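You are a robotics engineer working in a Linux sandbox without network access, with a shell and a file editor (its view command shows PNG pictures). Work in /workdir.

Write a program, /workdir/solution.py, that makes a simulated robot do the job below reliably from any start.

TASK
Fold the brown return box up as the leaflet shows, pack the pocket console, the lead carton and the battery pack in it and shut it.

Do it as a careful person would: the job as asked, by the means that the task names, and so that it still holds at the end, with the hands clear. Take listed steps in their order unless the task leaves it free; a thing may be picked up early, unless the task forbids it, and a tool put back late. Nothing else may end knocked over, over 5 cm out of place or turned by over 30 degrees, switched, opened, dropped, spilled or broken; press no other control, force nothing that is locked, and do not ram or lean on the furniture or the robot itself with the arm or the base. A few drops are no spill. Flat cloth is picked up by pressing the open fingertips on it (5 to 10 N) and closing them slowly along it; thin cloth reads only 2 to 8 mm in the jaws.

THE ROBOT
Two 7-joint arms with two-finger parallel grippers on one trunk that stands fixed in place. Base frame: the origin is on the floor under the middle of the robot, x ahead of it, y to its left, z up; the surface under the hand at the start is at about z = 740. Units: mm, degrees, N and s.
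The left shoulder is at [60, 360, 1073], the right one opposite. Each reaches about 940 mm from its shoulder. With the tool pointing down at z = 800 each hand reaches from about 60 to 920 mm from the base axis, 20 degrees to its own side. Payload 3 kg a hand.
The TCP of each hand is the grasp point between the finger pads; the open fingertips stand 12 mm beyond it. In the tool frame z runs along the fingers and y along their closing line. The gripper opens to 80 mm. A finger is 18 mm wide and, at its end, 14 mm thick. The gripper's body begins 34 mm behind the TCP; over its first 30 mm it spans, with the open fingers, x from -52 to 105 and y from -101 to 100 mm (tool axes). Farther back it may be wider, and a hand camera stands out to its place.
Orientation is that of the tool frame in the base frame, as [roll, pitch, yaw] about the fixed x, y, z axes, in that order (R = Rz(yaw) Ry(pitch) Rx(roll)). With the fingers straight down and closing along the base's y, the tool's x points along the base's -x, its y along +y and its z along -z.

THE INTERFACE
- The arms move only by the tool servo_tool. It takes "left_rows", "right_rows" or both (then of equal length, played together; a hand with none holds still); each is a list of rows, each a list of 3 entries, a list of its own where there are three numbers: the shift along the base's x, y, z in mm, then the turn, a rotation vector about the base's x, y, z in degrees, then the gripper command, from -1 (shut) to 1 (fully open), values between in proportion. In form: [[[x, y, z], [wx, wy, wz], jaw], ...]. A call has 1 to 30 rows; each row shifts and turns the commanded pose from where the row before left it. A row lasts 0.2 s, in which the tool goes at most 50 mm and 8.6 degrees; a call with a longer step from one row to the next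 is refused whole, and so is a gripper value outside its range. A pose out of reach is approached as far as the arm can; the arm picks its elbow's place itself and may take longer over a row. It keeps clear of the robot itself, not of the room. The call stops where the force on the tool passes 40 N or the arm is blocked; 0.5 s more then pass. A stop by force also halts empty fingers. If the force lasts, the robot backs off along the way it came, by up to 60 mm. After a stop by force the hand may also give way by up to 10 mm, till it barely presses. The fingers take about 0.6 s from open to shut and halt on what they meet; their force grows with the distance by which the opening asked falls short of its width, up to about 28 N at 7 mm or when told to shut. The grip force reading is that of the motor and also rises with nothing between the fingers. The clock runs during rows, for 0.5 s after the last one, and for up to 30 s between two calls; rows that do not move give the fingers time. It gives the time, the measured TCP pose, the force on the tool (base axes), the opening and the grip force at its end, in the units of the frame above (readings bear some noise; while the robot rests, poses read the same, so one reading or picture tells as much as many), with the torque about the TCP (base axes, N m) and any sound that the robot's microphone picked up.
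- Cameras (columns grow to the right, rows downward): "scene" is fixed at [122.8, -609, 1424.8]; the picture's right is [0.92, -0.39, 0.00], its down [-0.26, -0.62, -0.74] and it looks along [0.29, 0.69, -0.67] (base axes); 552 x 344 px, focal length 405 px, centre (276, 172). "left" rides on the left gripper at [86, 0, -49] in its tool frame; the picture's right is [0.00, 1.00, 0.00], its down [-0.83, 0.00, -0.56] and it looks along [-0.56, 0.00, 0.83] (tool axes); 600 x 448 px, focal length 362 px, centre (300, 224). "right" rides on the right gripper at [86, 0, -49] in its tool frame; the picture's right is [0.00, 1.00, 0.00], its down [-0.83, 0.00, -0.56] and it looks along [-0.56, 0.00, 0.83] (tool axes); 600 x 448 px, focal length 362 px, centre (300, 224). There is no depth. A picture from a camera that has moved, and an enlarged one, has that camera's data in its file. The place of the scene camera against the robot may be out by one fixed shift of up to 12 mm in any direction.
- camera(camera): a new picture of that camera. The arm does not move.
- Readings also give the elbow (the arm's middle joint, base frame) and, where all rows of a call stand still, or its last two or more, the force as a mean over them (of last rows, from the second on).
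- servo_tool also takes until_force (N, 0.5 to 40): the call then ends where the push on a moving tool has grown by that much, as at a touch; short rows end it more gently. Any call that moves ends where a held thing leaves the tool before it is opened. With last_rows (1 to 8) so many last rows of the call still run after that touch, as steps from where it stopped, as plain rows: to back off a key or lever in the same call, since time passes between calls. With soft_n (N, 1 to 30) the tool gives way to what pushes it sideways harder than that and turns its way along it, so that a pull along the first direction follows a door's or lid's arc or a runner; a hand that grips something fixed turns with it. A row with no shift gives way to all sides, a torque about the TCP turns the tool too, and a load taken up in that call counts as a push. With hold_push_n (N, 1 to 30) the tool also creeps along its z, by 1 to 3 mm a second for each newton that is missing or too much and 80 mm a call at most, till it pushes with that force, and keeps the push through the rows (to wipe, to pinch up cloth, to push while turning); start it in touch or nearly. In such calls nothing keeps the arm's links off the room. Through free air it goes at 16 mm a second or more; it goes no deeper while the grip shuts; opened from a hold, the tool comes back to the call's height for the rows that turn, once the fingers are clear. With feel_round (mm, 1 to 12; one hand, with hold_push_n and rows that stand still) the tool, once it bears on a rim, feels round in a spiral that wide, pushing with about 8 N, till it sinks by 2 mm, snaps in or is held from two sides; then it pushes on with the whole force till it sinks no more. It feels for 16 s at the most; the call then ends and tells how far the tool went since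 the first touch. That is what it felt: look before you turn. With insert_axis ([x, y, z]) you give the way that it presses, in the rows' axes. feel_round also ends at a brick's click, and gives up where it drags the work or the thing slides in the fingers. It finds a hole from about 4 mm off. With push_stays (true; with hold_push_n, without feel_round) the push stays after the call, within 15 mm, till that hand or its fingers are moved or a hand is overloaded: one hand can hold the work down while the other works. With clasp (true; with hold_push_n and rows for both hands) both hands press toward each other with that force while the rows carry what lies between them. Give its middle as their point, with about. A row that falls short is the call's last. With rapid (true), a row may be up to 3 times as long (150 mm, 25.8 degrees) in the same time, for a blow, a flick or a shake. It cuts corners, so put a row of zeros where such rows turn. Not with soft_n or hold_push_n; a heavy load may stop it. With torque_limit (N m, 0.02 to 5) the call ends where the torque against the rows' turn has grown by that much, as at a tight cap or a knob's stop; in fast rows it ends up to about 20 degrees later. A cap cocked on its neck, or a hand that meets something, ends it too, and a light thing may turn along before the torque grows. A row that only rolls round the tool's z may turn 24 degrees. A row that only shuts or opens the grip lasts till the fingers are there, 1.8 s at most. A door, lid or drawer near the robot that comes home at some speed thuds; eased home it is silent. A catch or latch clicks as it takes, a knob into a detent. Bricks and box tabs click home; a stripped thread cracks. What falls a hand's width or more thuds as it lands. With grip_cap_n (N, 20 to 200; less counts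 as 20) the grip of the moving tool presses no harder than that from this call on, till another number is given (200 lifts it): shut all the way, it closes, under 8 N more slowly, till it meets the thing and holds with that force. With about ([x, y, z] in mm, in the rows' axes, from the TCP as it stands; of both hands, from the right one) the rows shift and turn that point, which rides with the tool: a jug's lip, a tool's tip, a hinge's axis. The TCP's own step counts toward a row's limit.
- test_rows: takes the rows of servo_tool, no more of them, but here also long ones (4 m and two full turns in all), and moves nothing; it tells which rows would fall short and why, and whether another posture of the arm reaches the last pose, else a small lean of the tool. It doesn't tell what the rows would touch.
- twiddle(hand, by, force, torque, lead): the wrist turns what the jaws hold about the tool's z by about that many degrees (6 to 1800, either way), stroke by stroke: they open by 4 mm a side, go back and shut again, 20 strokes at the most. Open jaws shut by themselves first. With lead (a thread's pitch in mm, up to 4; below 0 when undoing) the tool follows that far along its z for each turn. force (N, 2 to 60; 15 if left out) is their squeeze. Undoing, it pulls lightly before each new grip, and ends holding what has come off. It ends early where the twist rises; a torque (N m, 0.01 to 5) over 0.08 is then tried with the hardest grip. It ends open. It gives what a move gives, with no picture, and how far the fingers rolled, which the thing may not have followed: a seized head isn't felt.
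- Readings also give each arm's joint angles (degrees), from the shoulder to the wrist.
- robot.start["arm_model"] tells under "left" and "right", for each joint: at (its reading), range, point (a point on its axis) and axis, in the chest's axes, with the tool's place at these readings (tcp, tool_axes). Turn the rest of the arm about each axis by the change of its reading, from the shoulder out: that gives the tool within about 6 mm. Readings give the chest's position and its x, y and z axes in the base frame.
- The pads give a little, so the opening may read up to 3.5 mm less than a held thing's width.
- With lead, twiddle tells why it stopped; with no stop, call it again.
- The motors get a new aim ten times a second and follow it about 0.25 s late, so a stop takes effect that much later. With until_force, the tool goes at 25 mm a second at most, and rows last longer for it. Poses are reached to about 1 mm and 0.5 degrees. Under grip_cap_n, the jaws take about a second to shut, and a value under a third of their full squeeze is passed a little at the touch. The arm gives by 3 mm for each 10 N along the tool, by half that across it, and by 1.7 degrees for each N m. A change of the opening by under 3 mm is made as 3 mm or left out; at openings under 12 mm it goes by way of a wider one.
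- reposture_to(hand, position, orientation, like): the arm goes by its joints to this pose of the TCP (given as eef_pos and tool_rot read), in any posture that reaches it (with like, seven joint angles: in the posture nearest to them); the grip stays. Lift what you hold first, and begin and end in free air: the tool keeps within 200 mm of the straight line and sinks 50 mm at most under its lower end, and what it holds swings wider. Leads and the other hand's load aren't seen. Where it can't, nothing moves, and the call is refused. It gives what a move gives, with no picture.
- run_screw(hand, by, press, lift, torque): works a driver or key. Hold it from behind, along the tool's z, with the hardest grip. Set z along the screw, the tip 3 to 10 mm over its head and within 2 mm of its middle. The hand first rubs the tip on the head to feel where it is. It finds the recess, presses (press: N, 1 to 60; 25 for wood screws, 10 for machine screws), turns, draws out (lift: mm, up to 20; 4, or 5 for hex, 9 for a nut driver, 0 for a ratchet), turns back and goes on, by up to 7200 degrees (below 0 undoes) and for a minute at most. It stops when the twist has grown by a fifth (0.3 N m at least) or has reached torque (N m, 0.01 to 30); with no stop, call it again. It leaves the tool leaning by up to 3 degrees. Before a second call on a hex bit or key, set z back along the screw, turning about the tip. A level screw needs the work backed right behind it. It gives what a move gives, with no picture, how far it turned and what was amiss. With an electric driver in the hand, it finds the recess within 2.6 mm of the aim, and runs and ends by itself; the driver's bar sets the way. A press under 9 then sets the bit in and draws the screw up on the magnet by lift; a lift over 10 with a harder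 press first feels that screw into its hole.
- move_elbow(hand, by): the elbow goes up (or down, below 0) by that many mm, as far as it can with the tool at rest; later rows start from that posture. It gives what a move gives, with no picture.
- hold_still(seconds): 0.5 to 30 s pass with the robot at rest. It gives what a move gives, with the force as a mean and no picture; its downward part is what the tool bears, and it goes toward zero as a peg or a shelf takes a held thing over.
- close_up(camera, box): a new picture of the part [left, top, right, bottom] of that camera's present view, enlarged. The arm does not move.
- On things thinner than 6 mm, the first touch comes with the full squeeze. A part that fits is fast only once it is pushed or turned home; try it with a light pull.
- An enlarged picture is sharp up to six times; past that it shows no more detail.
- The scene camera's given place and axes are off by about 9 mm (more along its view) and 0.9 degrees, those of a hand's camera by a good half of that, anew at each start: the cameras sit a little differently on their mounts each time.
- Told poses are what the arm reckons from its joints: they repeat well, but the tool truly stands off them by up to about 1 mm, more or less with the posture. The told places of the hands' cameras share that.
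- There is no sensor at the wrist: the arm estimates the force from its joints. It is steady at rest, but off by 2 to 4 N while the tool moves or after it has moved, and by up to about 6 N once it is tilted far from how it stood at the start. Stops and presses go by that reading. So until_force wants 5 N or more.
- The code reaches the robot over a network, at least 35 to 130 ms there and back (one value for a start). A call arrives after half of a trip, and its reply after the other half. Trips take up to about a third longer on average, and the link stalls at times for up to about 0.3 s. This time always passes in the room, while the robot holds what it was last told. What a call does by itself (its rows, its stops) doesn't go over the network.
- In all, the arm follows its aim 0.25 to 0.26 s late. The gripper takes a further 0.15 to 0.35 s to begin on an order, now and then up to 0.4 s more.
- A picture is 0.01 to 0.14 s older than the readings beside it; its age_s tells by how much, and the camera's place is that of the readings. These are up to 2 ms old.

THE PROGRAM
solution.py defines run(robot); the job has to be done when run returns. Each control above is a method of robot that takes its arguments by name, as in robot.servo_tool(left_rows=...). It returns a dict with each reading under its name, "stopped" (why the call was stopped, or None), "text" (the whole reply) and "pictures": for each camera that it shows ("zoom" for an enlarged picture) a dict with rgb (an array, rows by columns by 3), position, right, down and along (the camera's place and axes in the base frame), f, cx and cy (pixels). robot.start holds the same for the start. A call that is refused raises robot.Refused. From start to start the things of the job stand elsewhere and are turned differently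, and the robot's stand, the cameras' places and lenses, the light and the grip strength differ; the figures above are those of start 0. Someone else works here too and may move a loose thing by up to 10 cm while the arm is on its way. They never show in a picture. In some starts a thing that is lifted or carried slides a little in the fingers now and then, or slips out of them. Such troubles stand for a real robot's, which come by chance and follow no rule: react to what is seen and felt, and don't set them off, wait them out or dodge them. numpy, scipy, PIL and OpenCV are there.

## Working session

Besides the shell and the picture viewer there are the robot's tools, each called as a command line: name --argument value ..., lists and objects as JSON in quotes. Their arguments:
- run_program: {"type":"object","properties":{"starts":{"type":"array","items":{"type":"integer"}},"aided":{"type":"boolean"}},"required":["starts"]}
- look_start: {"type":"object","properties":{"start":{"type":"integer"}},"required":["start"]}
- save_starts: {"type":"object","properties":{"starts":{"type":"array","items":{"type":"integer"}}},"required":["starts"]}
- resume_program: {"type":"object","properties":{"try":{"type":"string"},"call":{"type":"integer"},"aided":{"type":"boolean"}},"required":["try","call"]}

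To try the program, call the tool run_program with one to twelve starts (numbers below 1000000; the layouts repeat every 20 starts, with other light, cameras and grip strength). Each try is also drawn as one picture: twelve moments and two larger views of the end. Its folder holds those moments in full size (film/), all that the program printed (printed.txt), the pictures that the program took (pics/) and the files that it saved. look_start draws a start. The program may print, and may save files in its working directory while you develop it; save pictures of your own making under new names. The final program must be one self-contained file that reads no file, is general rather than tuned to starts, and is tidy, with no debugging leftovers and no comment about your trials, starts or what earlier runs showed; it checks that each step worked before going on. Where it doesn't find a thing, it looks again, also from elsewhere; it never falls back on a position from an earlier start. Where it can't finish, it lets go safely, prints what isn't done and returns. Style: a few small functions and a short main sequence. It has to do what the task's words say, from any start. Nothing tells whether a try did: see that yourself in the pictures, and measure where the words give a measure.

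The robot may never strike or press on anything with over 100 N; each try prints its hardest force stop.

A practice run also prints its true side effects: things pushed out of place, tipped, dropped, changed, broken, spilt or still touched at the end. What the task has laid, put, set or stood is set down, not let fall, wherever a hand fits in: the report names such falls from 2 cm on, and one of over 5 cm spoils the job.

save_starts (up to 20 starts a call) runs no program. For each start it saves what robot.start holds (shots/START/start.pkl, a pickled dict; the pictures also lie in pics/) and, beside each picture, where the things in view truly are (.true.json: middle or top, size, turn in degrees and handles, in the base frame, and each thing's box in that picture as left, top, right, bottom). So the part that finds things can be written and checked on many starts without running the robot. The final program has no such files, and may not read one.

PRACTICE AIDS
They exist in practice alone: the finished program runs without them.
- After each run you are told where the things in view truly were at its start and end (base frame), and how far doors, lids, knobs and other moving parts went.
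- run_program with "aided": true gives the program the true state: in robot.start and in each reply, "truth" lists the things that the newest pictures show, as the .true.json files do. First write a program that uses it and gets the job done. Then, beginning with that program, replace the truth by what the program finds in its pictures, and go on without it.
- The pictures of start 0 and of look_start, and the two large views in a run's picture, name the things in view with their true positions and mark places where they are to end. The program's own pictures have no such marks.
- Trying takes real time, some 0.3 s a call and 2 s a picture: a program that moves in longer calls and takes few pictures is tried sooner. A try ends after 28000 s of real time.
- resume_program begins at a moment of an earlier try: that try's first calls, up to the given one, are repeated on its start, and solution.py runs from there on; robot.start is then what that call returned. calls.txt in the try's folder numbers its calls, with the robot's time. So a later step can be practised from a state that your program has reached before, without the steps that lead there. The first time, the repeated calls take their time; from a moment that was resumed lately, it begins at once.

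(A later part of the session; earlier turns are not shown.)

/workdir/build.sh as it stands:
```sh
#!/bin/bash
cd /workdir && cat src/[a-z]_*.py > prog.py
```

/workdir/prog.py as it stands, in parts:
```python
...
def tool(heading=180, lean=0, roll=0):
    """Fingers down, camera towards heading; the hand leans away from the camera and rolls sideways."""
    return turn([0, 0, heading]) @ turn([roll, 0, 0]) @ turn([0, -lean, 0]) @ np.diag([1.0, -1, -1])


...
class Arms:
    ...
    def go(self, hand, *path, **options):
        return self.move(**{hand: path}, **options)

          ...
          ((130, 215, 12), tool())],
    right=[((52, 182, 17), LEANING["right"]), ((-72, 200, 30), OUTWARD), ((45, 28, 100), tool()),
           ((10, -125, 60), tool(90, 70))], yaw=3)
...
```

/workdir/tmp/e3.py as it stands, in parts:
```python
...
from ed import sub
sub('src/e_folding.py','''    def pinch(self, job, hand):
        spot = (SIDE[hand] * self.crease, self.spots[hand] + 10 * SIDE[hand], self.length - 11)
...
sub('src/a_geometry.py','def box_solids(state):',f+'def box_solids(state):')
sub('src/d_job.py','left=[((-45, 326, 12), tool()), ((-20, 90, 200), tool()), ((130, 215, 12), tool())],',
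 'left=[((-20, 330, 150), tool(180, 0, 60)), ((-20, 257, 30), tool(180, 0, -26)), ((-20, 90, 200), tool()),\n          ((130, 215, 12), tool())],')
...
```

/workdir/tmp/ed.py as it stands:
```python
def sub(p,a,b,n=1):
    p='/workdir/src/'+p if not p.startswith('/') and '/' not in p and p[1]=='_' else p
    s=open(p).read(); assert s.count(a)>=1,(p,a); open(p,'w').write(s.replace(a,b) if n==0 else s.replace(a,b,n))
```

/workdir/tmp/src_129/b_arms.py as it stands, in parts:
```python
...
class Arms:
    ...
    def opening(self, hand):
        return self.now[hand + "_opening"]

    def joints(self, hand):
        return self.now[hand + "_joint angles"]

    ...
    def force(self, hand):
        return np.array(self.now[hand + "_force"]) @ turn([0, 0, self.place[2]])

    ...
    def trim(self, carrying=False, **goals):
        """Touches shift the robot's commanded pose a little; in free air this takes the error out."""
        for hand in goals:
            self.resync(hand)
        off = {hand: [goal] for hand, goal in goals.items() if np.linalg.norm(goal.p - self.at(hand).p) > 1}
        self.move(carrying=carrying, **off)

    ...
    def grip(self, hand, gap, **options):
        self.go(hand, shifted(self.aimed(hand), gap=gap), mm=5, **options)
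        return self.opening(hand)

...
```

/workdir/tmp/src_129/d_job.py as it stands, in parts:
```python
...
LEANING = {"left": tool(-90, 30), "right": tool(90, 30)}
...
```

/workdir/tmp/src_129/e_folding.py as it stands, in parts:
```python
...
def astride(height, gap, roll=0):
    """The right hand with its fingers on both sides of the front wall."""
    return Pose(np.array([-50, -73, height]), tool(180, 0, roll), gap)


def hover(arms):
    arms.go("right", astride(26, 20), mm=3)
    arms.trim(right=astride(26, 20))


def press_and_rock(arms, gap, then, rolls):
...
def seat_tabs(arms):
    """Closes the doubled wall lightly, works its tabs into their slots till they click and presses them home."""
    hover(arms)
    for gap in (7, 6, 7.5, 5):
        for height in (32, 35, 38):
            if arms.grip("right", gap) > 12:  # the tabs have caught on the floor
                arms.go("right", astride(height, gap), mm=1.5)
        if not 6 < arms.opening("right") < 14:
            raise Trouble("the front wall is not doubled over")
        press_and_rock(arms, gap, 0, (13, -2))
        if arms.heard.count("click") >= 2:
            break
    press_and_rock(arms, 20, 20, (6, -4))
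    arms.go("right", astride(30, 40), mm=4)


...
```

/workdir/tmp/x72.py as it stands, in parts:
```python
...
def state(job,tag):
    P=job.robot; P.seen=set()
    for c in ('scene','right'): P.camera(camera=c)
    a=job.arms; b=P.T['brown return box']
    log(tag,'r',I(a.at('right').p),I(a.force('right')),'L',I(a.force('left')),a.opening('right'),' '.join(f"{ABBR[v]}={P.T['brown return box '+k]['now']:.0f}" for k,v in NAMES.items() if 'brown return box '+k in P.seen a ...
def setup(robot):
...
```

resume_program --try "130_start72" --call 204 --aided true

```text
start 72: the program ran to its end; ended at 492 s after 50 calls; force stops 0; side effects: none; picture: runs/133_start72/film.png
truly, at the start (base frame, mm): brown return box middle [489.0, 133.0, 741.0], turned 21.0 degrees; pocket console middle [513.0, -263.0, 757.0], turned 64.0 degrees; brown return box inside top [489.0, 135.0, 743.0], turned 21.0 degrees; lead carton middle [435.0, -219.0, 758.0], turned 57.0 degrees; battery pack middle [361.0, -177.0, 756.0], turned 67.0 degrees; brown return box right side middle [603.0, 177.0, 741.0], turned to 0.0 degrees (shut 90.0, open 0.0); brown return box right back ear middle [567.0, 272.0, 741.0], turned to 0.0 degrees (shut 90.0, open 0.0); brown return box back wall middle [453.0, 229.0, 741.0], turned to -0.0 degrees (shut 90.0, open 0.0); brown return box right front ear middle [640.0, 81.0, 741.0], turned to -0.0 degrees (shut 90.0, open 0.0); brown return box front wall middle [526.0, 38.0, 741.0], turned to -0.0 degrees (shut 90.0, open 0.0); order board middle [444.0, -224.0, 744.0], turned 61.0 degrees; brown return box right lid wing middle [521.0, 362.0, 741.0], turned to 0.0 degrees (shut 90.0, open 0.0); brown return box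 lid middle [418.0, 320.0, 741.0], turned to 0.0 degrees (shut 90.0, open 0.0); brown return box wall top middle [536.0, 11.0, 741.0], turned to -0.0 degrees (shut 90.0, open 0.0); box leaflet middle [798.0, 67.0, 873.0], turned -110.0 degrees; yellow cloth middle [749.0, -313.0, 766.0], its own corners [[750.0, -331.0, 741.0], [741.0, -208.0, 741.0], [727.0, -393.0, 755.0], [770.0, -427.0, 741.0]], 20% lying open
truly, at the end (base frame, mm): brown return box middle [504.0, 260.0, 742.0], turned -3.0 degrees; pocket console middle [513.0, -263.0, 757.0], turned 64.0 degrees; brown return box inside top [504.0, 262.0, 743.0], turned -3.0 degrees; lead carton middle [435.0, -219.0, 758.0], turned 57.0 degrees; brown return box left front ear middle [433.0, 190.0, 767.0], turned to 89.6 degrees (shut 90.0, open 0.0); brown return box back wall middle [508.0, 362.0, 742.0], turned to -0.1 degrees (shut 90.0, open 0.0); brown return box front wall middle [500.0, 183.0, 767.0], turned to 89.4 degrees (shut 90.0, open 0.0); brown return box inner wall middle [500.0, 190.0, 767.0], turned to 86.9 degrees (shut 90.0, open 0.0); brown return box wall top middle [500.0, 187.0, 792.0], turned to 92.3 degrees (shut 90.0, open 0.0); brown return box left back ear middle [439.0, 339.0, 767.0], turned to 84.3 degrees (shut 90.0, open 0.0); brown return box right back ear middle [575.0, 333.0, 767.0], turned to 83.3 degrees (shut 90.0, open 0.0); brown return box left side middle [407.0, 265.0, 767.0], turned to 89.6 degrees (shut 90.0, open 0.0); brown return box right side middle [600.0, 256.0, 767.0], turned to 89.7 degrees (shut 90.0, open 0.0); brown return box lid middle [513.0, 459.0, 741.0], turned to 0.1 degrees (shut 90.0, open 0.0); brown return box left lid wing middle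 [402.0, 467.0, 742.0], turned to 0.2 degrees (shut 90.0, open 0.0); brown return box lid flap middle [517.0, 552.0, 742.0], turned to 0.0 degrees (shut 90.0, open 0.0)
truly, parts that move: brown return box right side turns from 90 (shut) to 0 (open) degrees: 0 at the start, 0 to 89.9 on the way, 89.7 at the end; brown return box right back ear turns from 90 (shut) to 0 (open) degrees: 0 at the start, 0 to 86.1 on the way, 83.3 at the end; brown return box back wall turns from 90 (shut) to 0 (open) degrees: -0 at the start, -1.1 to -0 on the way, -0.1 at the end; brown return box right front ear turns from 90 (shut) to 0 (open) degrees: -0 at the start, -0 to -0 on the way, -0 at the end; brown return box front wall turns from 90 (shut) to 0 (open) degrees: -0 at the start, -0 to 90.5 on the way, 89.4 at the end; brown return box right lid wing turns from 90 (shut) to 0 (open) degrees: 0 at the start, 0 to 0.3 on the way, 0.3 at the end; brown return box lid turns from 90 (shut) to 0 (open) degrees: 0 at the start, -0.2 to 0.1 on the way, 0.1 at the end; brown return box wall top turns from 90 (shut) to 0 (open) degrees: -0 at the start, -0 to 96.4 on the way, 92.3 at the end
```

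```bash
cd /workdir && ./l 200 30
```

```text
/workdir/runs/133_start72
start r (-53,-76,48) (-1,3,10) L (6,-1,19) 26.6 ns=89 fs=90 front=88 top=94 inner=25 (0,0,1) 0.0 0 
 #209 r:left-tool <>
pad r (-51,-67,33) (-3,-1,2) L (2,-0,-0) 21.8 ns=90 fs=90 front=89 top=96 inner=63 (2,2,1) 1.0 0 
 #214 r:left-tool <hover:893>
hover r (-50,-71,33) (0,6,24) L (2,-2,-3) 18.6 ns=89 fs=90 front=89 top=86 inner=78 (3,-1,1) 0.0 0 
up32 r (-50,-73,33) (-0,5,13) L (2,-2,-3) 18.6 ns=89 fs=90 front=89 top=86 inner=78 (3,-3,1) 0.0 0 
up35 r (-50,-75,33) (2,4,8) L (2,-2,-3) 18.6 ns=89 fs=90 front=89 top=85 inner=79 (3,-5,1) 0.0 0 
up38 r (-50,-76,33) (1,3,3) L (2,-2,-3) 18.2 ns=89 fs=90 front=90 top=82 inner=83 (2,-7,1) 0.0 0 
rocked r (-52,-74,22) (-0,-0,2) L (1,-2,-4) 20.2 ns=88 fs=90 front=89 top=71 inner=102 (2,-4,2) 0.0 0 
rocked r (-49,-73,26) (0,-2,2) L (3,-2,-1) 20.5 ns=90 fs=90 front=89 top=92 inner=87 (2,2,2) 0.0 0 click, click
```

```bash
cd /workdir && python3 - <<'E'
import json,glob,re
for d in sorted(glob.glob('runs/130_*')+glob.glob('runs/118_*')):
    s=''
    for l in open(d+'/joints.txt'):
        w=json.loads(l)[2]
        m=re.match(r'<seat_tabs:(\d+)(/\w+:\d+)?(/hover:\d+)?>',w)
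        if m:
            if not s: base=int(m[1])
            k=int(m[1])-base
            s+={0:'h',3:'g',4:'U',7:'p',10:'q',11:'.'}.get(k,'?')
    print(d[5:],re.sub(r'p+','P',re.sub(r'q+','Q',s)))
E
```

```text
118_start64 hgggPQ.
118_start67 hhgggPQ.
118_start68 hhgggPQ.
118_start69 hhgUggPQ.
118_start71 hgUggPQ.
118_start72 hhhgUggPQ.
118_start73 hhhgggPQ.
118_start75 hgggPQ.
118_start78 hgggPQ.
118_start79 hgggPQ.
130_start1 hhhgggPQ.
130_start14 hhgggPQ.
130_start16 hgggPQ.
130_start17 hhgggPQ.
130_start25 hgggPQ.
130_start3 hhgggPQ.
130_start30 hhhgggPQ.
130_start38 hhgggPQ.
130_start72 hhgUgUgUhhhhgUggPQ.
130_start8 hhhgggPQ.
```

```bash
cd /workdir && python3 - <<'E'
import sys; sys.path.insert(0,'tmp')
from ed import sub
sub('src/e_folding.py','''    arms.go("right", astride(26, 20), mm=3)
    arms.trim(right=astride(26, 20))
''','''    arms.go("right", astride(26, 20), mm=3)
    if arms.force("right")[2] < 7:
        arms.trim(right=astride(26, 20))
''')
sub('src/e_folding.py','''        for height in (32, 35, 38):
            if arms.grip("right", gap) > 12:  # the tabs have caught on the floor
                arms.go("right", astride(height, gap), mm=1.5)
        if not 6 < arms.opening("right") < 14:''','''        for height, roll in ((31, 0), (33, -6), (35, -12)):
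            if arms.grip("right", gap) > 12:  # the tabs have caught on the floor
                arms.go("right", astride(height, gap, roll), mm=1.5, deg=2)
        if not 6 < arms.opening("right") < 19:''')
E
./build.sh; cat > solution.py <<'E'
import sys; sys.path.insert(0,'/workdir/tmp')
from x72 import *
def run(robot):
    job,arms=setup(robot)
    for m in ('go','grip','press'):
        def wrap(f,m=m):
            def g(self,*a,**k):
                r=f(self,*a,**k); fr=sys._getframe(1)
                if fr.f_code.co_name in ('seat_tabs','press_and_rock','hover'): state(job,f'{m}{fr.f_lineno}')
                return r
            return g
        setattr(Arms,m,wrap(getattr(Arms,m)))
    seat_tabs(arms)
E
```

```text
(no output)
```

resume_program --try "130_start72" --call 204 --aided true

```text
start 72: the program ran to its end; ended at 521 s after 105 calls; force stops 0; side effects: none; picture: runs/134_start72/film.png
truly, at the start (base frame, mm): brown return box middle [489.0, 133.0, 741.0], turned 21.0 degrees; pocket console middle [513.0, -263.0, 757.0], turned 64.0 degrees; brown return box inside top [489.0, 135.0, 743.0], turned 21.0 degrees; lead carton middle [435.0, -219.0, 758.0], turned 57.0 degrees; battery pack middle [361.0, -177.0, 756.0], turned 67.0 degrees; brown return box right side middle [603.0, 177.0, 741.0], turned to 0.0 degrees (shut 90.0, open 0.0); brown return box right back ear middle [567.0, 272.0, 741.0], turned to 0.0 degrees (shut 90.0, open 0.0); brown return box back wall middle [453.0, 229.0, 741.0], turned to -0.0 degrees (shut 90.0, open 0.0); brown return box right front ear middle [640.0, 81.0, 741.0], turned to -0.0 degrees (shut 90.0, open 0.0); brown return box front wall middle [526.0,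 38.0, 741.0], turned to -0.0 degrees (shut 90.0, open 0.0); order board middle [444.0, -224.0, 744.0], turned 61.0 degrees; brown return box right lid wing middle [521.0, 362.0, 741.0], turned to 0.0 degrees (shut 90.0, open 0.0); brown return box lid middle [418.0, 320.0, 741.0], turned to 0.0 degrees (shut 90.0, open 0.0); brown return box wall top middle [536.0, 11.0, 741.0], turned to -0.0 degrees (shut 90.0, open 0.0); box leaflet middle [798.0, 67.0, 873.0], turned -110.0 degrees; yellow cloth middle [749.0, -313.0, 766.0], its own corners [[750.0, -331.0, 741.0], [741.0, -208.0, 741.0], [727.0, -393.0, 755.0], [770.0, -427.0, 741.0]], 20% lying open
truly, at the end (base frame, mm): brown return box middle [504.0, 260.0, 742.0], turned -3.0 degrees; pocket console middle [513.0, -263.0, 757.0], turned 64.0 degrees; brown return box inside top [504.0, 262.0, 743.0], turned -3.0 degrees; lead carton middle [435.0, -219.0, 758.0], turned 57.0 degrees; brown return box left front ear middle [433.0, 190.0, 767.0], turned to 89.6 degrees (shut 90.0, open 0.0); brown return box back wall middle [508.0, 362.0, 742.0], turned to -0.1 degrees (shut 90.0, open 0.0); brown return box front wall middle [500.0, 183.0, 767.0], turned to 89.5 degrees (shut 90.0, open 0.0); brown return box inner wall middle [501.0, 190.0, 767.0], turned to 85.4 degrees (shut 90.0, open 0.0); brown return box wall top middle [500.0, 187.0, 792.0], turned to 93.8 degrees (shut 90.0, open 0.0); brown return box left back ear middle [439.0, 340.0, 767.0], turned to 82.7 degrees (shut 90.0, open 0.0); brown return box right back ear middle [575.0, 334.0, 767.0], turned to 81.7 degrees (shut 90.0, open 0.0); brown return box left side middle [407.0, 264.0, 767.0], turned to 89.7 degrees (shut 90.0,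 open 0.0); brown return box right side middle [600.0, 256.0, 767.0], turned to 89.9 degrees (shut 90.0, open 0.0); brown return box lid middle [512.0, 459.0, 742.0], turned to 0.1 degrees (shut 90.0, open 0.0); brown return box left lid wing middle [401.0, 467.0, 742.0], turned to 0.2 degrees (shut 90.0, open 0.0); brown return box lid flap middle [517.0, 551.0, 742.0], turned to -0.0 degrees (shut 90.0, open 0.0)
truly, parts that move: brown return box right side turns from 90 (shut) to 0 (open) degrees: 0 at the start, 0 to 90 on the way, 89.9 at the end; brown return box right back ear turns from 90 (shut) to 0 (open) degrees: 0 at the start, 0 to 86.1 on the way, 81.7 at the end; brown return box back wall turns from 90 (shut) to 0 (open) degrees: -0 at the start, -1.1 to 0.3 on the way, -0.1 at the end; brown return box right front ear turns from 90 (shut) to 0 (open) degrees: -0 at the start, -0 to -0 on the way, -0 at the end; brown return box front wall turns from 90 (shut) to 0 (open) degrees: -0 at the start, -0 to 90.5 on the way, 89.5 at the end; brown return box right lid wing turns from 90 (shut) to 0 (open) degrees: 0 at the start, 0 to 0.3 on the way, 0.3 at the end; brown return box lid turns from 90 (shut) to 0 (open) degrees: 0 at the start, -0.2 to 0.3 on the way, 0.1 at the end; brown return box wall top turns from 90 (shut) to 0 (open) degrees: -0 at the start, -0 to 96.4 on the way, 93.8 at the end
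```

```bash
cd /workdir && ./l 150 40
```

```text
/workdir/runs/134_start72
start r (-53,-76,48) (-1,3,10) L (6,-1,19) 26.6 ns=89 fs=90 front=88 top=94 inner=25 (0,0,1) 0.0 0 
 #209 r:left-tool <>
pad r (-50,-67,33) (-4,-0,2) L (2,-0,-0) 21.8 ns=90 fs=90 front=89 top=96 inner=63 (2,2,1) 1.0 0 
hover r (-49,-70,31) (-1,4,10) L (3,-2,-3) 21.8 ns=90 fs=90 front=89 top=95 inner=65 (4,-2,1) 0.0 0 
go893 r (-49,-70,31) (-1,3,10) L (3,-2,-3) 21.8 ns=90 fs=90 front=89 top=95 inner=65 (4,-2,1) 0.0 0 
grip912 r (-49,-70,31) (-1,3,11) L (3,-2,-3) 20.8 ns=90 fs=90 front=89 top=93 inner=69 (4,-2,1) 0.0 0 
go913 r (-49,-72,31) (1,1,5) L (3,-2,-3) 20.5 ns=90 fs=90 front=89 top=91 inner=70 (4,-4,2) 0.0 0 
grip912 r (-49,-72,31) (1,1,5) L (3,-2,-3) 20.5 ns=90 fs=90 front=89 top=91 inner=71 (4,-4,2) 0.0 0 
go913 r (-49,-73,33) (0,1,1) L (2,-1,-4) 17.3 ns=90 fs=90 front=89 top=84 inner=82 (4,-2,2) 0.0 0 
grip912 r (-49,-73,33) (0,1,1) L (2,-1,-5) 17.3 ns=90 fs=90 front=89 top=84 inner=82 (4,-2,2) 0.0 0 
go913 r (-50,-73,34) (-1,1,-0) L (3,-1,-4) 15.7 ns=90 fs=90 front=89 top=78 inner=90 (3,1,5) 0.0 1 
press900 r (-48,-70,22) (-5,-4,25) L (2,-2,-4) 16.3 ns=89 fs=90 front=89 top=75 inner=96 (4,1,1) 0.0 0 
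grip901 r (-48,-70,22) (-5,-4,25) L (2,-2,-4) 16.0 ns=89 fs=90 front=89 inner=97 (4,1,1) 0.0 0 
go902 r (-47,-71,22) (-0,-5,27) L (2,-3,-3) 11.5 ns=88 fs=90 front=90 inner=106 (4,2,2) 0.0 0 
grip903 r (-47,-70,22) (0,1,2) L (2,-3,-3) 20.2 ns=88 fs=90 front=90 inner=107 (4,3,2) 0.0 0 
go893 r (-50,-73,25) (1,1,-0) L (2,-3,-3) 20.2 ns=88 fs=90 front=90 top=70 inner=106 (2,1,2) 0.0 0 
grip912 r (-50,-73,25) (1,1,-1) L (2,-3,-3) 9.3 ns=88 fs=90 front=90 top=71 inner=109 (2,1,2) 0.0 0 
grip912 r (-50,-73,25) (1,2,-1) L (2,-3,-3) 9.3 ns=88 fs=90 front=90 top=71 inner=109 (2,1,2) 0.0 0 
grip912 r (-50,-73,25) (1,1,-1) L (2,-3,-3) 9.3 ns=88 fs=90 front=90 top=71 inner=109 (2,1,2) 0.0 0 
press900 r (-49,-71,20) (-5,-8,29) L (2,-3,-3) 9.3 ns=89 fs=90 front=90 top=83 inner=98 (3,3,2) 0.0 0 click, click
grip901 r (-49,-71,20) (-5,-8,29) L (3,-3,-3) 9.3 ns=89 fs=90 front=90 inner=97 (3,3,2) 0.0 0 click, click
go902 r (-48,-70,19) (-3,-3,25) L (4,-2,0) 9.6 ns=90 fs=90 front=90 inner=87 (3,4,2) 0.0 1 click, click
grip903 r (-48,-69,20) (1,-1,1) L (2,-1,-0) 20.5 ns=90 fs=90 front=90 inner=87 (3,5,2) 1.0 0 click, click
go893 r (-50,-72,26) (0,1,-1) L (2,-1,-0) 20.5 ns=90 fs=90 front=89 top=93 inner=87 (1,3,2) 0.0 0 click, click
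press900 r (-50,-71,19) (-6,-6,27) L (2,-1,-0) 20.5 ns=90 fs=90 front=90 top=92 inner=87 (1,3,1) 0.0 0 click, click
grip901 r (-49,-71,19) (-6,-6,27) L (2,-1,-0) 20.5 ns=90 fs=90 front=90 inner=87 (1,3,1) 0.0 0 click, click
go902 r (-48,-68,20) (-2,4,24) L (2,-1,-0) 20.5 ns=90 fs=90 front=89 inner=85 (3,5,3) 1.0 1 click, click
grip903 r (-48,-68,20) (-2,4,24) L (2,-1,-0) 20.5 ns=90 fs=90 front=89 inner=85 (3,5,2) 1.0 1 click, click
go893 r (-50,-73,26) (-0,0,0) L (2,-2,-1) 20.5 ns=90 fs=90 front=90 top=94 inner=85 (2,2,2) 0.0 0 click, click
go920 r (-49,-74,30) (0,2,0) L (2,-2,-1) 40.3 ns=90 fs=90 front=90 top=94 inner=85 (2,2,2) 0.0 0 click, click
```

```bash
cd /workdir && cat tmp/t_room.py; python3 tmp/t_room.py > tmp/a.txt; cp prog.py tmp/keep.py; sed -i 's/((52, 182, 17), LEANING\["right"\])/((-45, 180, 18), tool(90, 40))/' prog.py; python3 tmp/t_room.py > tmp/b.txt; diff tmp/a.txt tmp/b.txt; cp tmp/keep.py prog.py; grep -n 'LEANING' prog.py
```

```text
import sys,glob,pickle,types; sys.path.insert(0,'/workdir')
import prog; from prog import *
import importlib.util
sp=importlib.util.spec_from_file_location('old','/workdir/tmp/good_119.py'); old=importlib.util.module_from_spec(sp); sp.loader.exec_module(old)
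places = np.mgrid[380:660:6, -40:300:6, -15:13:3].reshape(3, -1).T.astype(float)
seen={}
for d in sorted(glob.glob('/workdir/runs/1[01]*/job5.pkl')): seen[int(d.split('start')[1].split('/')[0])%20]=d
for k,d in sorted(seen.items()):
    S=pickle.load(open(d,'rb')); job=Job.__new__(Job); job.room=S['room']; st=S['start']
    job.arms=types.SimpleNamespace(shoulders={h:np.add(st['arm_model'][h]['point'][0],st['chest position']) for h in HANDS}); out=[]
    nr=dict(LID_NEEDS,right=LID_NEEDS['right'][1:])
    for needs in (old.LID_NEEDS,LID_NEEDS,nr):
        m=margins(job,needs,places); merit=np.minimum(m,16)-.6*abs(places[:,2]-3)-.03*np.linalg.norm(places[:,:2]-place_of(S['box'])[:2],axis=1); i=merit.argmax()
        out.append(f'{places[i].astype(int)} m{m[i]:.0f}')
    print(k,*out,sep=' | ')
3,5c3,5
< 2 | [470 146   3] m16 | [470 146   3] m16 | [482 158   3] m18
< 3 | [560  80   3] m8 | [560  80   3] m8 | [566 110   3] m17
< 4 | [434 170   3] m17 | [434 170   3] m17 | [434 182   3] m17
---
> 2 | [470 146   3] m16 | [482 158   3] m18 | [482 158   3] m18
> 3 | [560  80   3] m8 | [566 110   3] m17 | [566 110   3] m17
> 4 | [434 170   3] m17 | [434 182   3] m17 | [434 182   3] m17
8,14c8,14
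< 7 | [524  98   3] m19 | [524  98   3] m19 | [530 134   3] m17
< 8 | [464 146   3] m17 | [464 146   3] m17 | [494 146   3] m16
< 9 | [482 134   3] m17 | [482 134   3] m17 | [482 158   3] m17
< 10 | [518  80   3] m36 | [518  80   3] m36 | [518  80   3] m44
< 11 | [524  98   3] m19 | [524  98   3] m19 | [530 134   3] m17
< 12 | [434 170   3] m17 | [434 170   3] m17 | [434 182   3] m16
< 13 | [434 170   3] m17 | [434 170   3] m17 | [434 182   3] m17
---
> 7 | [524  98   3] m19 | [530 134   3] m17 | [530 134   3] m17
> 8 | [464 146   3] m17 | [494 146   3] m16 | [494 146   3] m16
> 9 | [482 134   3] m17 | [482 158   3] m17 | [482 158   3] m17
> 10 | [518  80   3] m36 | [518  80   3] m44 | [518  80   3] m44
> 11 | [524  98   3] m19 | [530 134   3] m17 | [530 134   3] m17
> 12 | [434 170   3] m17 | [434 182   3] m16 | [434 182   3] m16
> 13 | [434 170   3] m17 | [434 182   3] m17 | [434 182   3] m17
16c16
< 15 | [494 128   3] m16 | [494 128   3] m16 | [506 146   3] m18
---
> 15 | [494 128   3] m16 | [506 146   3] m18 | [506 146   3] m18
19,20c19,20
< 18 | [524  98   3] m19 | [524  98   3] m19 | [530 134   3] m17
< 19 | [482 134   3] m17 | [482 134   3] m17 | [494 152   3] m18
---
> 18 | [524  98   3] m19 | [530 134   3] m17 | [530 134   3] m17
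> 19 | [482 134   3] m17 | [494 152   3] m18 | [494 152   3] m18
590:LEANING = {"left": tool(-90, 30), "right": tool(90, 30)}
600:    left=[((-120, 115, 38), tool()), ((120, 0, 12), tool()), ((0, 200, 12), LEANING["left"])],
608:    right=[((52, 182, 17), LEANING["right"]), ((-72, 200, 30), OUTWARD), ((45, 28, 100), tool()),
747:        self.prying = {"left": Finger("left", *far, turn([0, 2.5, 0]) @ LEANING["left"], (-9, -40, 12), 80),
798:    pins = {"left": (0, 20, LEANING["left"]), "right": (-55, -45, OUTWARD)}
829:                                   ("right", "front", ("near", "far"), (0, 200, LEANING["left"]))):
998:    far_tip = turn([0, 2.5, 0]) @ LEANING["left"], (-9, -32, 12), 64
```

```bash
cd /workdir && python3 - <<'E'
import sys; sys.path.insert(0,'tmp')
from ed import sub
sub('src/d_job.py','((52, 182, 17), LEANING["right"])','((-45, 180, 18), tool(90, 40))')
sub('src/d_job.py','LEANING = {"left": tool(-90, 30), "right": tool(90, 30)}','LEANING = tool(-90, 30)')
sub('src/d_job.py','LEANING["left"]','LEANING',0)
sub('src/e_folding.py','LEANING["left"]','LEANING',0)
E
./build.sh; grep -n LEANING prog.py; python3 -m pyflakes prog.py 2>/dev/null; python3 -c "import prog"; cp tmp/wrapper.py solution.py
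```

```text
590:LEANING = tool(-90, 30)
600:    left=[((-120, 115, 38), tool()), ((120, 0, 12), tool()), ((0, 200, 12), LEANING)],
747:        self.prying = {"left": Finger("left", *far, turn([0, 2.5, 0]) @ LEANING, (-9, -40, 12), 80),
798:    pins = {"left": (0, 20, LEANING), "right": (-55, -45, OUTWARD)}
829:                                   ("right", "front", ("near", "far"), (0, 200, LEANING))):
998:    far_tip = turn([0, 2.5, 0]) @ LEANING, (-9, -32, 12), 64
```

run_program --starts '[22,23,24,27,28,29,32,35,39,31]' --aided true

```text
start 22: the program ran to its end; ended at 1001 s after 479 calls; force stops 0; side effects: none; picture: runs/135_start22/film.png
truly, at the start (base frame, mm): brown return box middle [587.0, 222.0, 741.0], turned 57.0 degrees; pocket console middle [600.0, -65.0, 757.0], turned 177.0 degrees; brown return box inside top [586.0, 223.0, 743.0], turned 57.0 degrees; lead carton middle [591.0, -154.0, 758.0], turned 170.0 degrees; battery pack middle [582.0, -239.0, 756.0], turned 180.0 degrees; order board middle [592.0, -145.0, 744.0], turned 174.0 degrees; brown return box back wall middle [502.0, 278.0, 741.0], turned to -0.0 degrees (shut 90.0, open 0.0); brown return box left back ear middle [435.0, 176.0, 741.0], turned to 0.0 degrees (shut 90.0, open 0.0); red power lead middle [677.0, -424.0, 743.0]; brown return box left side middle [520.0, 120.0, 741.0], turned to 0.0 degrees (shut 90.0, open 0.0); brown return box left lid wing middle [357.0, 240.0, 741.0], turned to 0.0 degrees (shut 90.0, open 0.0); brown return box lid middle [421.0, 331.0, 741.0], turned to -0.0 degrees (shut 90.0, open 0.0); brown return box right back ear middle [569.0, 380.0, 741.0], turned to 0.0 degrees (shut 90.0, open 0.0);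 red power plug middle [790.0, -400.0, 746.0], turned -90.0 degrees; brown return box right lid wing middle [479.0, 426.0, 741.0], turned to 0.0 degrees (shut 90.0, open 0.0); brown return box right side middle [654.0, 324.0, 741.0], turned to -0.0 degrees (shut 90.0, open 0.0)
truly, at the end (base frame, mm): brown return box middle [483.0, 142.0, 741.0], turned 6.0 degrees; brown return box wall top middle [491.0, 69.0, 793.0], turned to 88.1 degrees (shut 90.0, open 0.0); brown return box lid middle [482.0, 149.0, 791.0], turned to 93.5 degrees (shut 90.0, open 0.0); brown return box front wall middle [491.0, 65.0, 767.0], turned to 89.4 degrees (shut 90.0, open 0.0); brown return box inner wall middle [491.0, 72.0, 768.0], turned to 91.1 degrees (shut 90.0, open 0.0); brown return box lid flap middle [490.0, 77.0, 769.0], turned to 86.2 degrees (shut 90.0, open 0.0); order board middle [592.0, -145.0, 744.0], turned 174.0 degrees; brown return box back wall middle [475.0, 219.0, 767.0], turned to 87.6 degrees (shut 90.0, open 0.0); brown return box left lid wing middle [392.0, 136.0, 772.0], turned to 93.6 degrees (shut 90.0, open 0.0); brown return box right lid wing middle [575.0, 156.0, 772.0], turned to 88.7 degrees (shut 90.0, open 0.0); brown return box left side middle [387.0, 131.0, 767.0], turned to 89.4 degrees (shut 90.0, open 0.0); brown return box right side middle [579.0, 152.0, 767.0], turned to 89.4 degrees (shut 90.0, open 0.0); yellow cloth middle [849.0, -213.0, 766.0], its own corners [[850.0, -231.0, 741.0], [841.0, -108.0, 741.0], [827.0, -293.0, 755.0], [870.0, -327.0, 741.0]], 20% lying open
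truly, parts that move: brown return box back wall turns from 90 (shut) to 0 (open) degrees: -0 at the start, -2 to 90.5 on the way, 87.6 at the end; brown return box left back ear turns from 90 (shut) to 0 (open) degrees: 0 at the start, -27.6 to 144.9 on the way, 89.5 at the end; brown return box left side turns from 90 (shut) to 0 (open) degrees: 0 at the start, 0 to 147.6 on the way, 89.4 at the end; brown return box left lid wing turns from 90 (shut) to 0 (open) degrees: 0 at the start, 0 to 160 on the way, 93.6 at the end; brown return box lid turns from 90 (shut) to 0 (open) degrees: -0 at the start, -0.6 to 93.5 on the way, 93.5 at the end; brown return box right back ear turns from 90 (shut) to 0 (open) degrees: 0 at the start, -54.9 to 144.6 on the way, 89.5 at the end; brown return box right lid wing turns from 90 (shut) to 0 (open) degrees: 0 at the start, 0 to 158.8 on the way, 88.7 at the end; brown return box right side turns from 90 (shut) to 0 (open) degrees: -0 at the start, -0 to 154 on the way, 89.4 at the end

start 23: the program ran to its end; ended at 1034 s after 504 calls; force stops 0; side effects: none; picture: runs/135_start23/film.png
truly, at the start (base frame, mm): brown return box middle [619.0, 244.0, 741.0], turned 4.0 degrees; pocket console middle [619.0, -87.0, 757.0], turned -141.0 degrees; brown return box inside top [619.0, 246.0, 743.0], turned 4.0 degrees; lead carton middle [671.0, -160.0, 758.0], turned -148.0 degrees; battery pack middle [721.0, -229.0, 756.0], turned -138.0 degrees; brown return box left back ear middle [491.0, 338.0, 741.0], turned to 0.0 degrees (shut 90.0, open 0.0); brown return box left side middle [497.0, 236.0, 741.0], turned to 0.0 degrees (shut 90.0, open 0.0); brown return box back wall middle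 [613.0, 346.0, 741.0], turned to -0.0 degrees (shut 90.0, open 0.0); brown return box left lid wing middle [495.0, 439.0, 741.0], turned to 0.0 degrees (shut 90.0, open 0.0); brown return box lid middle [607.0, 443.0, 741.0], turned to 0.0 degrees (shut 90.0, open 0.0); brown return box left front ear middle [504.0, 134.0, 741.0], turned to -0.0 degrees (shut 90.0, open 0.0); brown return box front wall middle [626.0, 142.0, 741.0], turned to -0.0 degrees (shut 90.0, open 0.0); order board middle [665.0, -151.0, 744.0], turned -144.0 degrees; brown return box wall top middle [628.0, 113.0, 741.0], turned to -0.0 degrees (shut 90.0, open 0.0); brown return box right back ear middle [735.0, 354.0, 741.0], turned to 0.0 degrees (shut 90.0, open 0.0); brown return box right side middle [741.0, 252.0, 741.0], turned to 0.0 degrees (shut 90.0, open 0.0)
truly, at the end (base frame, mm): brown return box middle [570.0, 95.0, 741.0], turned 5.0 degrees; brown return box inside top [570.0, 97.0, 743.0], turned 5.0 degrees; brown return box wall top middle [577.0, 22.0, 793.0], turned to 83.1 degrees (shut 90.0, open 0.0); brown return box lid middle [570.0, 102.0, 790.0], turned to 94.2 degrees (shut 90.0, open 0.0); brown return box front wall middle [578.0, 19.0, 767.0], turned to 89.5 degrees (shut 90.0, open 0.0); order board middle [665.0, -151.0, 744.0], turned -144.0 degrees; brown return box inner wall middle [577.0, 26.0, 768.0], turned to 96.0 degrees (shut 90.0, open 0.0); brown return box lid flap middle [577.0, 30.0, 767.0], turned to 85.5 degrees (shut 90.0, open 0.0); brown return box back wall middle [563.0, 173.0, 767.0], turned to 87.7 degrees (shut 90.0, open 0.0); brown return box left lid wing middle [480.0, 91.0, 771.0], turned to 94.5 degrees (shut 90.0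, open 0.0); brown return box right lid wing middle [662.0, 109.0, 771.0], turned to 89.3 degrees (shut 90.0, open 0.0); brown return box left side middle [474.0, 86.0, 767.0], turned to 89.6 degrees (shut 90.0, open 0.0); brown return box right side middle [667.0, 105.0, 767.0], turned to 89.6 degrees (shut 90.0, open 0.0); yellow cloth middle [949.0, -213.0, 766.0], its own corners [[950.0, -231.0, 741.0], [941.0, -108.0, 741.0], [927.0, -293.0, 755.0], [970.0, -327.0, 741.0]], 20% lying open
truly, parts that move: brown return box left back ear turns from 90 (shut) to 0 (open) degrees: 0 at the start, -26 to 145.3 on the way, 89.5 at the end; brown return box left side turns from 90 (shut) to 0 (open) degrees: 0 at the start, 0 to 147.1 on the way, 89.6 at the end; brown return box back wall turns from 90 (shut) to 0 (open) degrees: -0 at the start, -1.8 to 90.5 on the way, 87.7 at the end; brown return box left lid wing turns from 90 (shut) to 0 (open) degrees: 0 at the start, -0.3 to 161.4 on the way, 94.5 at the end; brown return box lid turns from 90 (shut) to 0 (open) degrees: 0 at the start, -0.5 to 94.2 on the way, 94.2 at the end; brown return box left front ear turns from 90 (shut) to 0 (open) degrees: -0 at the start, -25.6 to 145.2 on the way, 89.6 at the end; brown return box front wall turns from 90 (shut) to 0 (open) degrees: -0 at the start, -0.1 to 90.6 on the way, 89.5 at the end; brown return box wall top turns from 90 (shut) to 0 (open) degrees: -0 at the start, -0.1 to 91.6 on the way, 83.1 at the end

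start 24: the program ran to its end; ended at 1017 s after 484 calls; force stops 0; side effects: none; picture: runs/135_start24/film.png
truly, at the start (base frame, mm): brown return box middle [469.0, 257.0, 741.0], turned -19.0 degrees; pocket console middle [434.0, -201.0, 757.0], turned -15.0 degrees; brown return box inside top [469.0, 259.0, 743.0], turned -19.0 degrees; lead carton middle [462.0, -116.0, 758.0], turned -22.0 degrees; battery pack middle [489.0, -35.0, 756.0], turned -12.0 degrees; brown return box back wall middle [502.0, 354.0, 741.0], turned to -0.0 degrees (shut 90.0, open 0.0); order board middle [459.0, -125.0, 744.0], turned -18.0 degrees; brown return box right back ear middle [617.0, 313.0, 741.0], turned to 0.0 degrees (shut 90.0, open 0.0); brown return box right side middle [584.0, 217.0, 741.0], turned to 0.0 degrees (shut 90.0, open 0.0); brown return box lid middle [534.0, 445.0, 741.0], turned to 0.0 degrees (shut 90.0, open 0.0); yellow cloth middle [749.0, -213.0, 766.0], its own corners [[750.0, -231.0, 741.0], [741.0, -108.0, 741.0], [727.0, -293.0, 755.0], [770.0, -327.0, 741.0]], 20% lying open; brown return box left back ear middle [387.0, 393.0, 741.0], turned to 0.0 degrees (shut 90.0, open 0.0); brown return box left side middle [353.0, 297.0, 741.0], turned to 0.0 degrees (shut 90.0, open 0.0); brown return box front wall middle [435.0, 160.0, 741.0], turned to -0.0 degrees (shut 90.0, open 0.0); brown return box right lid wing middle [640.0, 412.0, 741.0], turned to 0.0 degrees (shut 90.0, open 0.0); brown return box right front ear middle [550.0, 120.0, 741.0], turned to -0.0 degrees (shut 90.0, open 0.0)
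truly, at the end (base frame, mm): brown return box middle [433.0, 161.0, 741.0], turned 5.0 degrees; brown return box wall top middle [439.0, 88.0, 793.0], turned to 89.5 degrees (shut 90.0, open 0.0); brown return box lid middle [432.0, 168.0, 791.0], turned to 93.6 degrees (shut 90.0, open 0.0); order board middle [459.0, -125.0, 744.0], turned -18.0 degrees; brown return box front wall middle [439.0, 84.0, 767.0], turned to 89.4 degrees (shut 90.0, open 0.0); brown return box inner wall middle [438.0, 91.0, 767.0], turned to 89.7 degrees (shut 90.0, open 0.0); brown return box lid flap middle [438.0, 96.0, 768.0], turned to 86.1 degrees (shut 90.0, open 0.0); brown return box back wall middle [427.0, 238.0, 767.0], turned to 87.6 degrees (shut 90.0, open 0.0); brown return box left lid wing middle [342.0, 158.0, 771.0], turned to 92.3 degrees (shut 90.0, open 0.0); brown return box right lid wing middle [525.0, 173.0, 771.0], turned to 89.0 degrees (shut 90.0, open 0.0); brown return box left side middle [336.0, 153.0, 767.0], turned to 89.4 degrees (shut 90.0, open 0.0); brown return box right side middle [529.0, 169.0, 767.0], turned to 89.5 degrees (shut 90.0, open 0.0); yellow cloth middle [749.0, -213.0, 766.0], its own corners [[750.0, -231.0, 741.0], [741.0, -108.0, 741.0], [727.0, -293.0, 755.0], [770.0, -327.0, 741.0]], 20% lying open; box leaflet middle [789.0, 293.0, 873.0], turned -87.0 degrees
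truly, parts that move: brown return box back wall turns from 90 (shut) to 0 (open) degrees: -0 at the start, -1.9 to 90.5 on the way, 87.6 at the end; brown return box right back ear turns from 90 (shut) to 0 (open) degrees: 0 at the start, -55.6 to 144.7 on the way, 89.5 at the end; brown return box right side turns from 90 (shut) to 0 (open) degrees: 0 at the start, 0 to 154.3 on the way, 89.5 at the end; brown return box lid turns from 90 (shut) to 0 (open) degrees: 0 at the start, -0.6 to 93.6 on the way, 93.6 at the end; brown return box left back ear turns from 90 (shut) to 0 (open) degrees: 0 at the start, -25.5 to 145 on the way, 89.4 at the end; brown return box left side turns from 90 (shut) to 0 (open) degrees: 0 at the start, 0 to 146.9 on the way, 89.4 at the end; brown return box front wall turns from 90 (shut) to 0 (open) degrees: -0 at the start, -0 to 90.6 on the way, 89.4 at the end; brown return box right lid wing turns from 90 (shut) to 0 (open) degrees: 0 at the start, 0 to 158.3 on the way, 89 at the end

start 27: the program ran to its end; ended at 971 s after 471 calls; force stops 0; side effects: none; picture: runs/135_start27/film.png
truly, at the start (base frame, mm): brown return box middle [567.0, 226.0, 741.0], turned 12.0 degrees; pocket console middle [650.0, -214.0, 757.0], turned 83.0 degrees; brown return box inside top [566.0, 228.0, 743.0], turned 12.0 degrees; lead carton middle [561.0, -198.0, 758.0], turned 76.0 degrees; battery pack middle [477.0, -184.0, 756.0], turned 86.0 degrees; order board middle [571.0, -200.0, 744.0], turned 80.0 degrees; brown return box left side middle [447.0, 202.0, 741.0], turned to 0.0 degrees (shut 90.0, open 0.0); brown return box back wall middle [546.0, 326.0, 741.0], turned to -0.0 degrees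 (shut 90.0, open 0.0); brown return box left back ear middle [427.0, 301.0, 741.0], turned to 0.0 degrees (shut 90.0, open 0.0); brown return box front wall middle [587.0, 126.0, 741.0], turned to -0.0 degrees (shut 90.0, open 0.0); brown return box left front ear middle [468.0, 101.0, 741.0], turned to -0.0 degrees (shut 90.0, open 0.0); brown return box wall top middle [593.0, 97.0, 741.0], turned to -0.0 degrees (shut 90.0, open 0.0); brown return box right side middle [686.0, 250.0, 741.0], turned to 0.0 degrees (shut 90.0, open 0.0); brown return box inner wall middle [599.0, 70.0, 741.0], turned to -0.0 degrees (shut 90.0, open 0.0); brown return box lid middle [527.0, 421.0, 741.0], turned to 0.0 degrees (shut 90.0, open 0.0); brown return box right back ear middle [666.0, 350.0, 741.0], turned to 0.0 degrees (shut 90.0, open 0.0)
truly, at the end (base frame, mm): brown return box middle [531.0, 119.0, 741.0], turned 5.0 degrees; brown return box inside top [531.0, 121.0, 743.0], turned 5.0 degrees; brown return box wall top middle [538.0, 46.0, 792.0], turned to 92.2 degrees (shut 90.0, open 0.0); brown return box lid middle [531.0, 126.0, 790.0], turned to 94.1 degrees (shut 90.0, open 0.0); brown return box front wall middle [539.0, 43.0, 767.0], turned to 89.4 degrees (shut 90.0, open 0.0); brown return box inner wall middle [538.0, 50.0, 767.0], turned to 87.0 degrees (shut 90.0, open 0.0); brown return box lid flap middle [537.0, 54.0, 767.0], turned to 85.6 degrees (shut 90.0, open 0.0); order board middle [571.0, -200.0, 744.0], turned 80.0 degrees; brown return box back wall middle [524.0, 196.0, 767.0], turned to 87.6 degrees (shut 90.0, open 0.0); brown return box left lid wing middle [440.0, 115.0, 771.0], turned to 91.4 degrees (shut 90.0, open 0.0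); brown return box right lid wing middle [623.0, 132.0, 771.0], turned to 89.6 degrees (shut 90.0, open 0.0); brown return box left side middle [435.0, 110.0, 767.0], turned to 89.5 degrees (shut 90.0, open 0.0); brown return box right side middle [628.0, 128.0, 767.0], turned to 89.5 degrees (shut 90.0, open 0.0); yellow cloth middle [899.0, -264.0, 766.0], its own corners [[900.0, -282.0, 741.0], [891.0, -158.0, 741.0], [877.0, -343.0, 755.0], [920.0, -377.0, 741.0]], 20% lying open
truly, parts that move: brown return box left side turns from 90 (shut) to 0 (open) degrees: 0 at the start, 0 to 147 on the way, 89.5 at the end; brown return box back wall turns from 90 (shut) to 0 (open) degrees: -0 at the start, -1.6 to 90.5 on the way, 87.6 at the end; brown return box left back ear turns from 90 (shut) to 0 (open) degrees: 0 at the start, -25.8 to 144.9 on the way, 89.5 at the end; brown return box front wall turns from 90 (shut) to 0 (open) degrees: -0 at the start, -0.1 to 90.5 on the way, 89.4 at the end; brown return box left front ear turns from 90 (shut) to 0 (open) degrees: -0 at the start, -25.5 to 145 on the way, 89.6 at the end; brown return box wall top turns from 90 (shut) to 0 (open) degrees: -0 at the start, -0.1 to 92.2 on the way, 92.2 at the end; brown return box right side turns from 90 (shut) to 0 (open) degrees: 0 at the start, 0 to 154.2 on the way, 89.5 at the end; brown return box inner wall turns from 90 (shut) to 0 (open) degrees: -0 at the start, -0 to 109.1 on the way, 87 at the end

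start 28: the program ran to its end; ended at 996 s after 484 calls; force stops 0; side effects: none; picture: runs/135_start28/film.png
truly, at the start (base frame, mm): brown return box middle [416.0, 185.0, 741.0], turned 17.0 degrees; pocket console middle [580.0, -197.0, 757.0], turned 12.0 degrees; brown return box inside top [415.0, 186.0, 743.0], turned 17.0 degrees; lead carton middle [565.0, -109.0, 758.0], turned 5.0 degrees; battery pack middle [551.0, -25.0, 756.0], turned 15.0 degrees; order board middle [567.0, -119.0, 744.0], turned 9.0 degrees; yellow cloth middle [749.0, -213.0, 766.0], its own corners [[750.0, -231.0, 741.0], [741.0, -108.0, 741.0], [727.0, -293.0, 755.0], [770.0, -327.0, 741.0]], 20% lying open; red power lead middle [577.0, -424.0, 743.0]; red power plug middle [690.0, -400.0, 746.0], turned -90.0 degrees; brown return box right side middle [533.0, 220.0, 741.0], turned to 0.0 degrees (shut 90.0, open 0.0); brown return box right back ear middle [503.0, 318.0, 741.0], turned to 0.0 degrees (shut 90.0, open 0.0); red power plug middle [690.0, -448.0, 746.0], turned -90.0 degrees; brown return box right front ear middle [562.0, 122.0, 741.0], turned to -0.0 degrees (shut 90.0, open 0.0); box leaflet middle [840.0, 252.0, 873.0], turned -76.0 degrees; brown return box inner wall middle [462.0, 32.0, 741.0], turned to -0.0 degrees (shut 90.0, open 0.0); brown return box back wall middle [386.0, 283.0, 741.0], turned to -0.0 degrees (shut 90.0, open 0.0)
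truly, at the end (base frame, mm): brown return box middle [459.0, 158.0, 741.0], turned 5.0 degrees; brown return box wall top middle [466.0, 84.0, 792.0], turned to 91.5 degrees (shut 90.0, open 0.0); brown return box lid middle [459.0, 165.0, 791.0], turned to 93.7 degrees (shut 90.0, open 0.0); brown return box front wall middle [467.0, 81.0, 767.0], turned to 89.4 degrees (shut 90.0, open 0.0); brown return box inner wall middle [466.0, 88.0, 767.0], turned to 87.7 degrees (shut 90.0, open 0.0); brown return box lid flap middle [465.0, 93.0, 768.0], turned to 86.0 degrees (shut 90.0, open 0.0); order board middle [567.0, -119.0, 744.0], turned 9.0 degrees; brown return box back wall middle [452.0, 235.0, 767.0], turned to 87.6 degrees (shut 90.0, open 0.0); brown return box left lid wing middle [368.0, 153.0, 771.0], turned to 91.7 degrees (shut 90.0, open 0.0); brown return box right lid wing middle [551.0, 171.0, 771.0], turned to 89.2 degrees (shut 90.0, open 0.0); brown return box left side middle [363.0, 148.0, 767.0], turned to 89.5 degrees (shut 90.0, open 0.0); brown return box right side middle [556.0, 167.0, 767.0], turned to 89.5 degrees (shut 90.0, open 0.0); yellow cloth middle [749.0, -213.0, 766.0], its own corners [[750.0, -231.0, 741.0], [741.0, -108.0, 741.0], [727.0, -293.0, 755.0], [770.0, -327.0, 741.0]], 20% lying open; box leaflet middle [840.0, 252.0, 873.0], turned -76.0 degrees; red power lead middle [577.0, -424.0, 743.0]
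truly, parts that move: brown return box right side turns from 90 (shut) to 0 (open) degrees: 0 at the start, 0 to 154.3 on the way, 89.5 at the end; brown return box right back ear turns from 90 (shut) to 0 (open) degrees: 0 at the start, -55.5 to 145 on the way, 89.5 at the end; brown return box right front ear turns from 90 (shut) to 0 (open) degrees: -0 at the start, -57.4 to 145 on the way, 89.6 at the end; brown return box inner wall turns from 90 (shut) to 0 (open) degrees: -0 at the start, -0 to 109.3 on the way, 87.7 at the end; brown return box back wall turns from 90 (shut) to 0 (open) degrees: -0 at the start, -1.7 to 90.5 on the way, 87.6 at the end; brown return box front wall turns from 90 (shut) to 0 (open) degrees: -0 at the start, -0 to 90.6 on the way, 89.4 at the end; brown return box wall top turns from 90 (shut) to 0 (open) degrees: -0 at the start, -0.1 to 93.4 on the way, 91.5 at the end; brown return box left side turns from 90 (shut) to 0 (open) degrees: 0 at the start, 0 to 147.4 on the way, 89.5 at the end

start 29: the program ran to its end; ended at 977 s after 455 calls; force stops 0; side effects: none; picture: runs/135_start29/film.png
truly, at the start (base frame, mm): brown return box middle [435.0, 158.0, 741.0], turned 14.0 degrees; pocket console middle [562.0, -93.0, 757.0], turned 165.0 degrees; brown return box inside top [435.0, 160.0, 743.0], turned 14.0 degrees; lead carton middle [534.0, -179.0, 758.0], turned 158.0 degrees; battery pack middle [508.0, -260.0, 756.0], turned 168.0 degrees; brown return box right back ear middle [529.0, 287.0, 741.0], turned to 0.0 degrees (shut 90.0, open 0.0); brown return box right side middle [554.0, 188.0, 741.0], turned to -0.0 degrees (shut 90.0, open 0.0); brown return box back wall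 middle [410.0, 258.0, 741.0], turned to -0.0 degrees (shut 90.0, open 0.0); brown return box right lid wing middle [494.0, 382.0, 741.0], turned to 0.0 degrees (shut 90.0, open 0.0); order board middle [537.0, -170.0, 744.0], turned 162.0 degrees; brown return box lid middle [387.0, 352.0, 741.0], turned to -0.0 degrees (shut 90.0, open 0.0); brown return box right front ear middle [579.0, 89.0, 741.0], turned to -0.0 degrees (shut 90.0, open 0.0); brown return box front wall middle [461.0, 59.0, 741.0], turned to -0.0 degrees (shut 90.0, open 0.0); brown return box left back ear middle [292.0, 227.0, 741.0], turned to 0.0 degrees (shut 90.0, open 0.0); brown return box wall top middle [468.0, 31.0, 741.0], turned to -0.0 degrees (shut 90.0, open 0.0); brown return box left side middle [317.0, 128.0, 741.0], turned to -0.0 degrees (shut 90.0, open 0.0)
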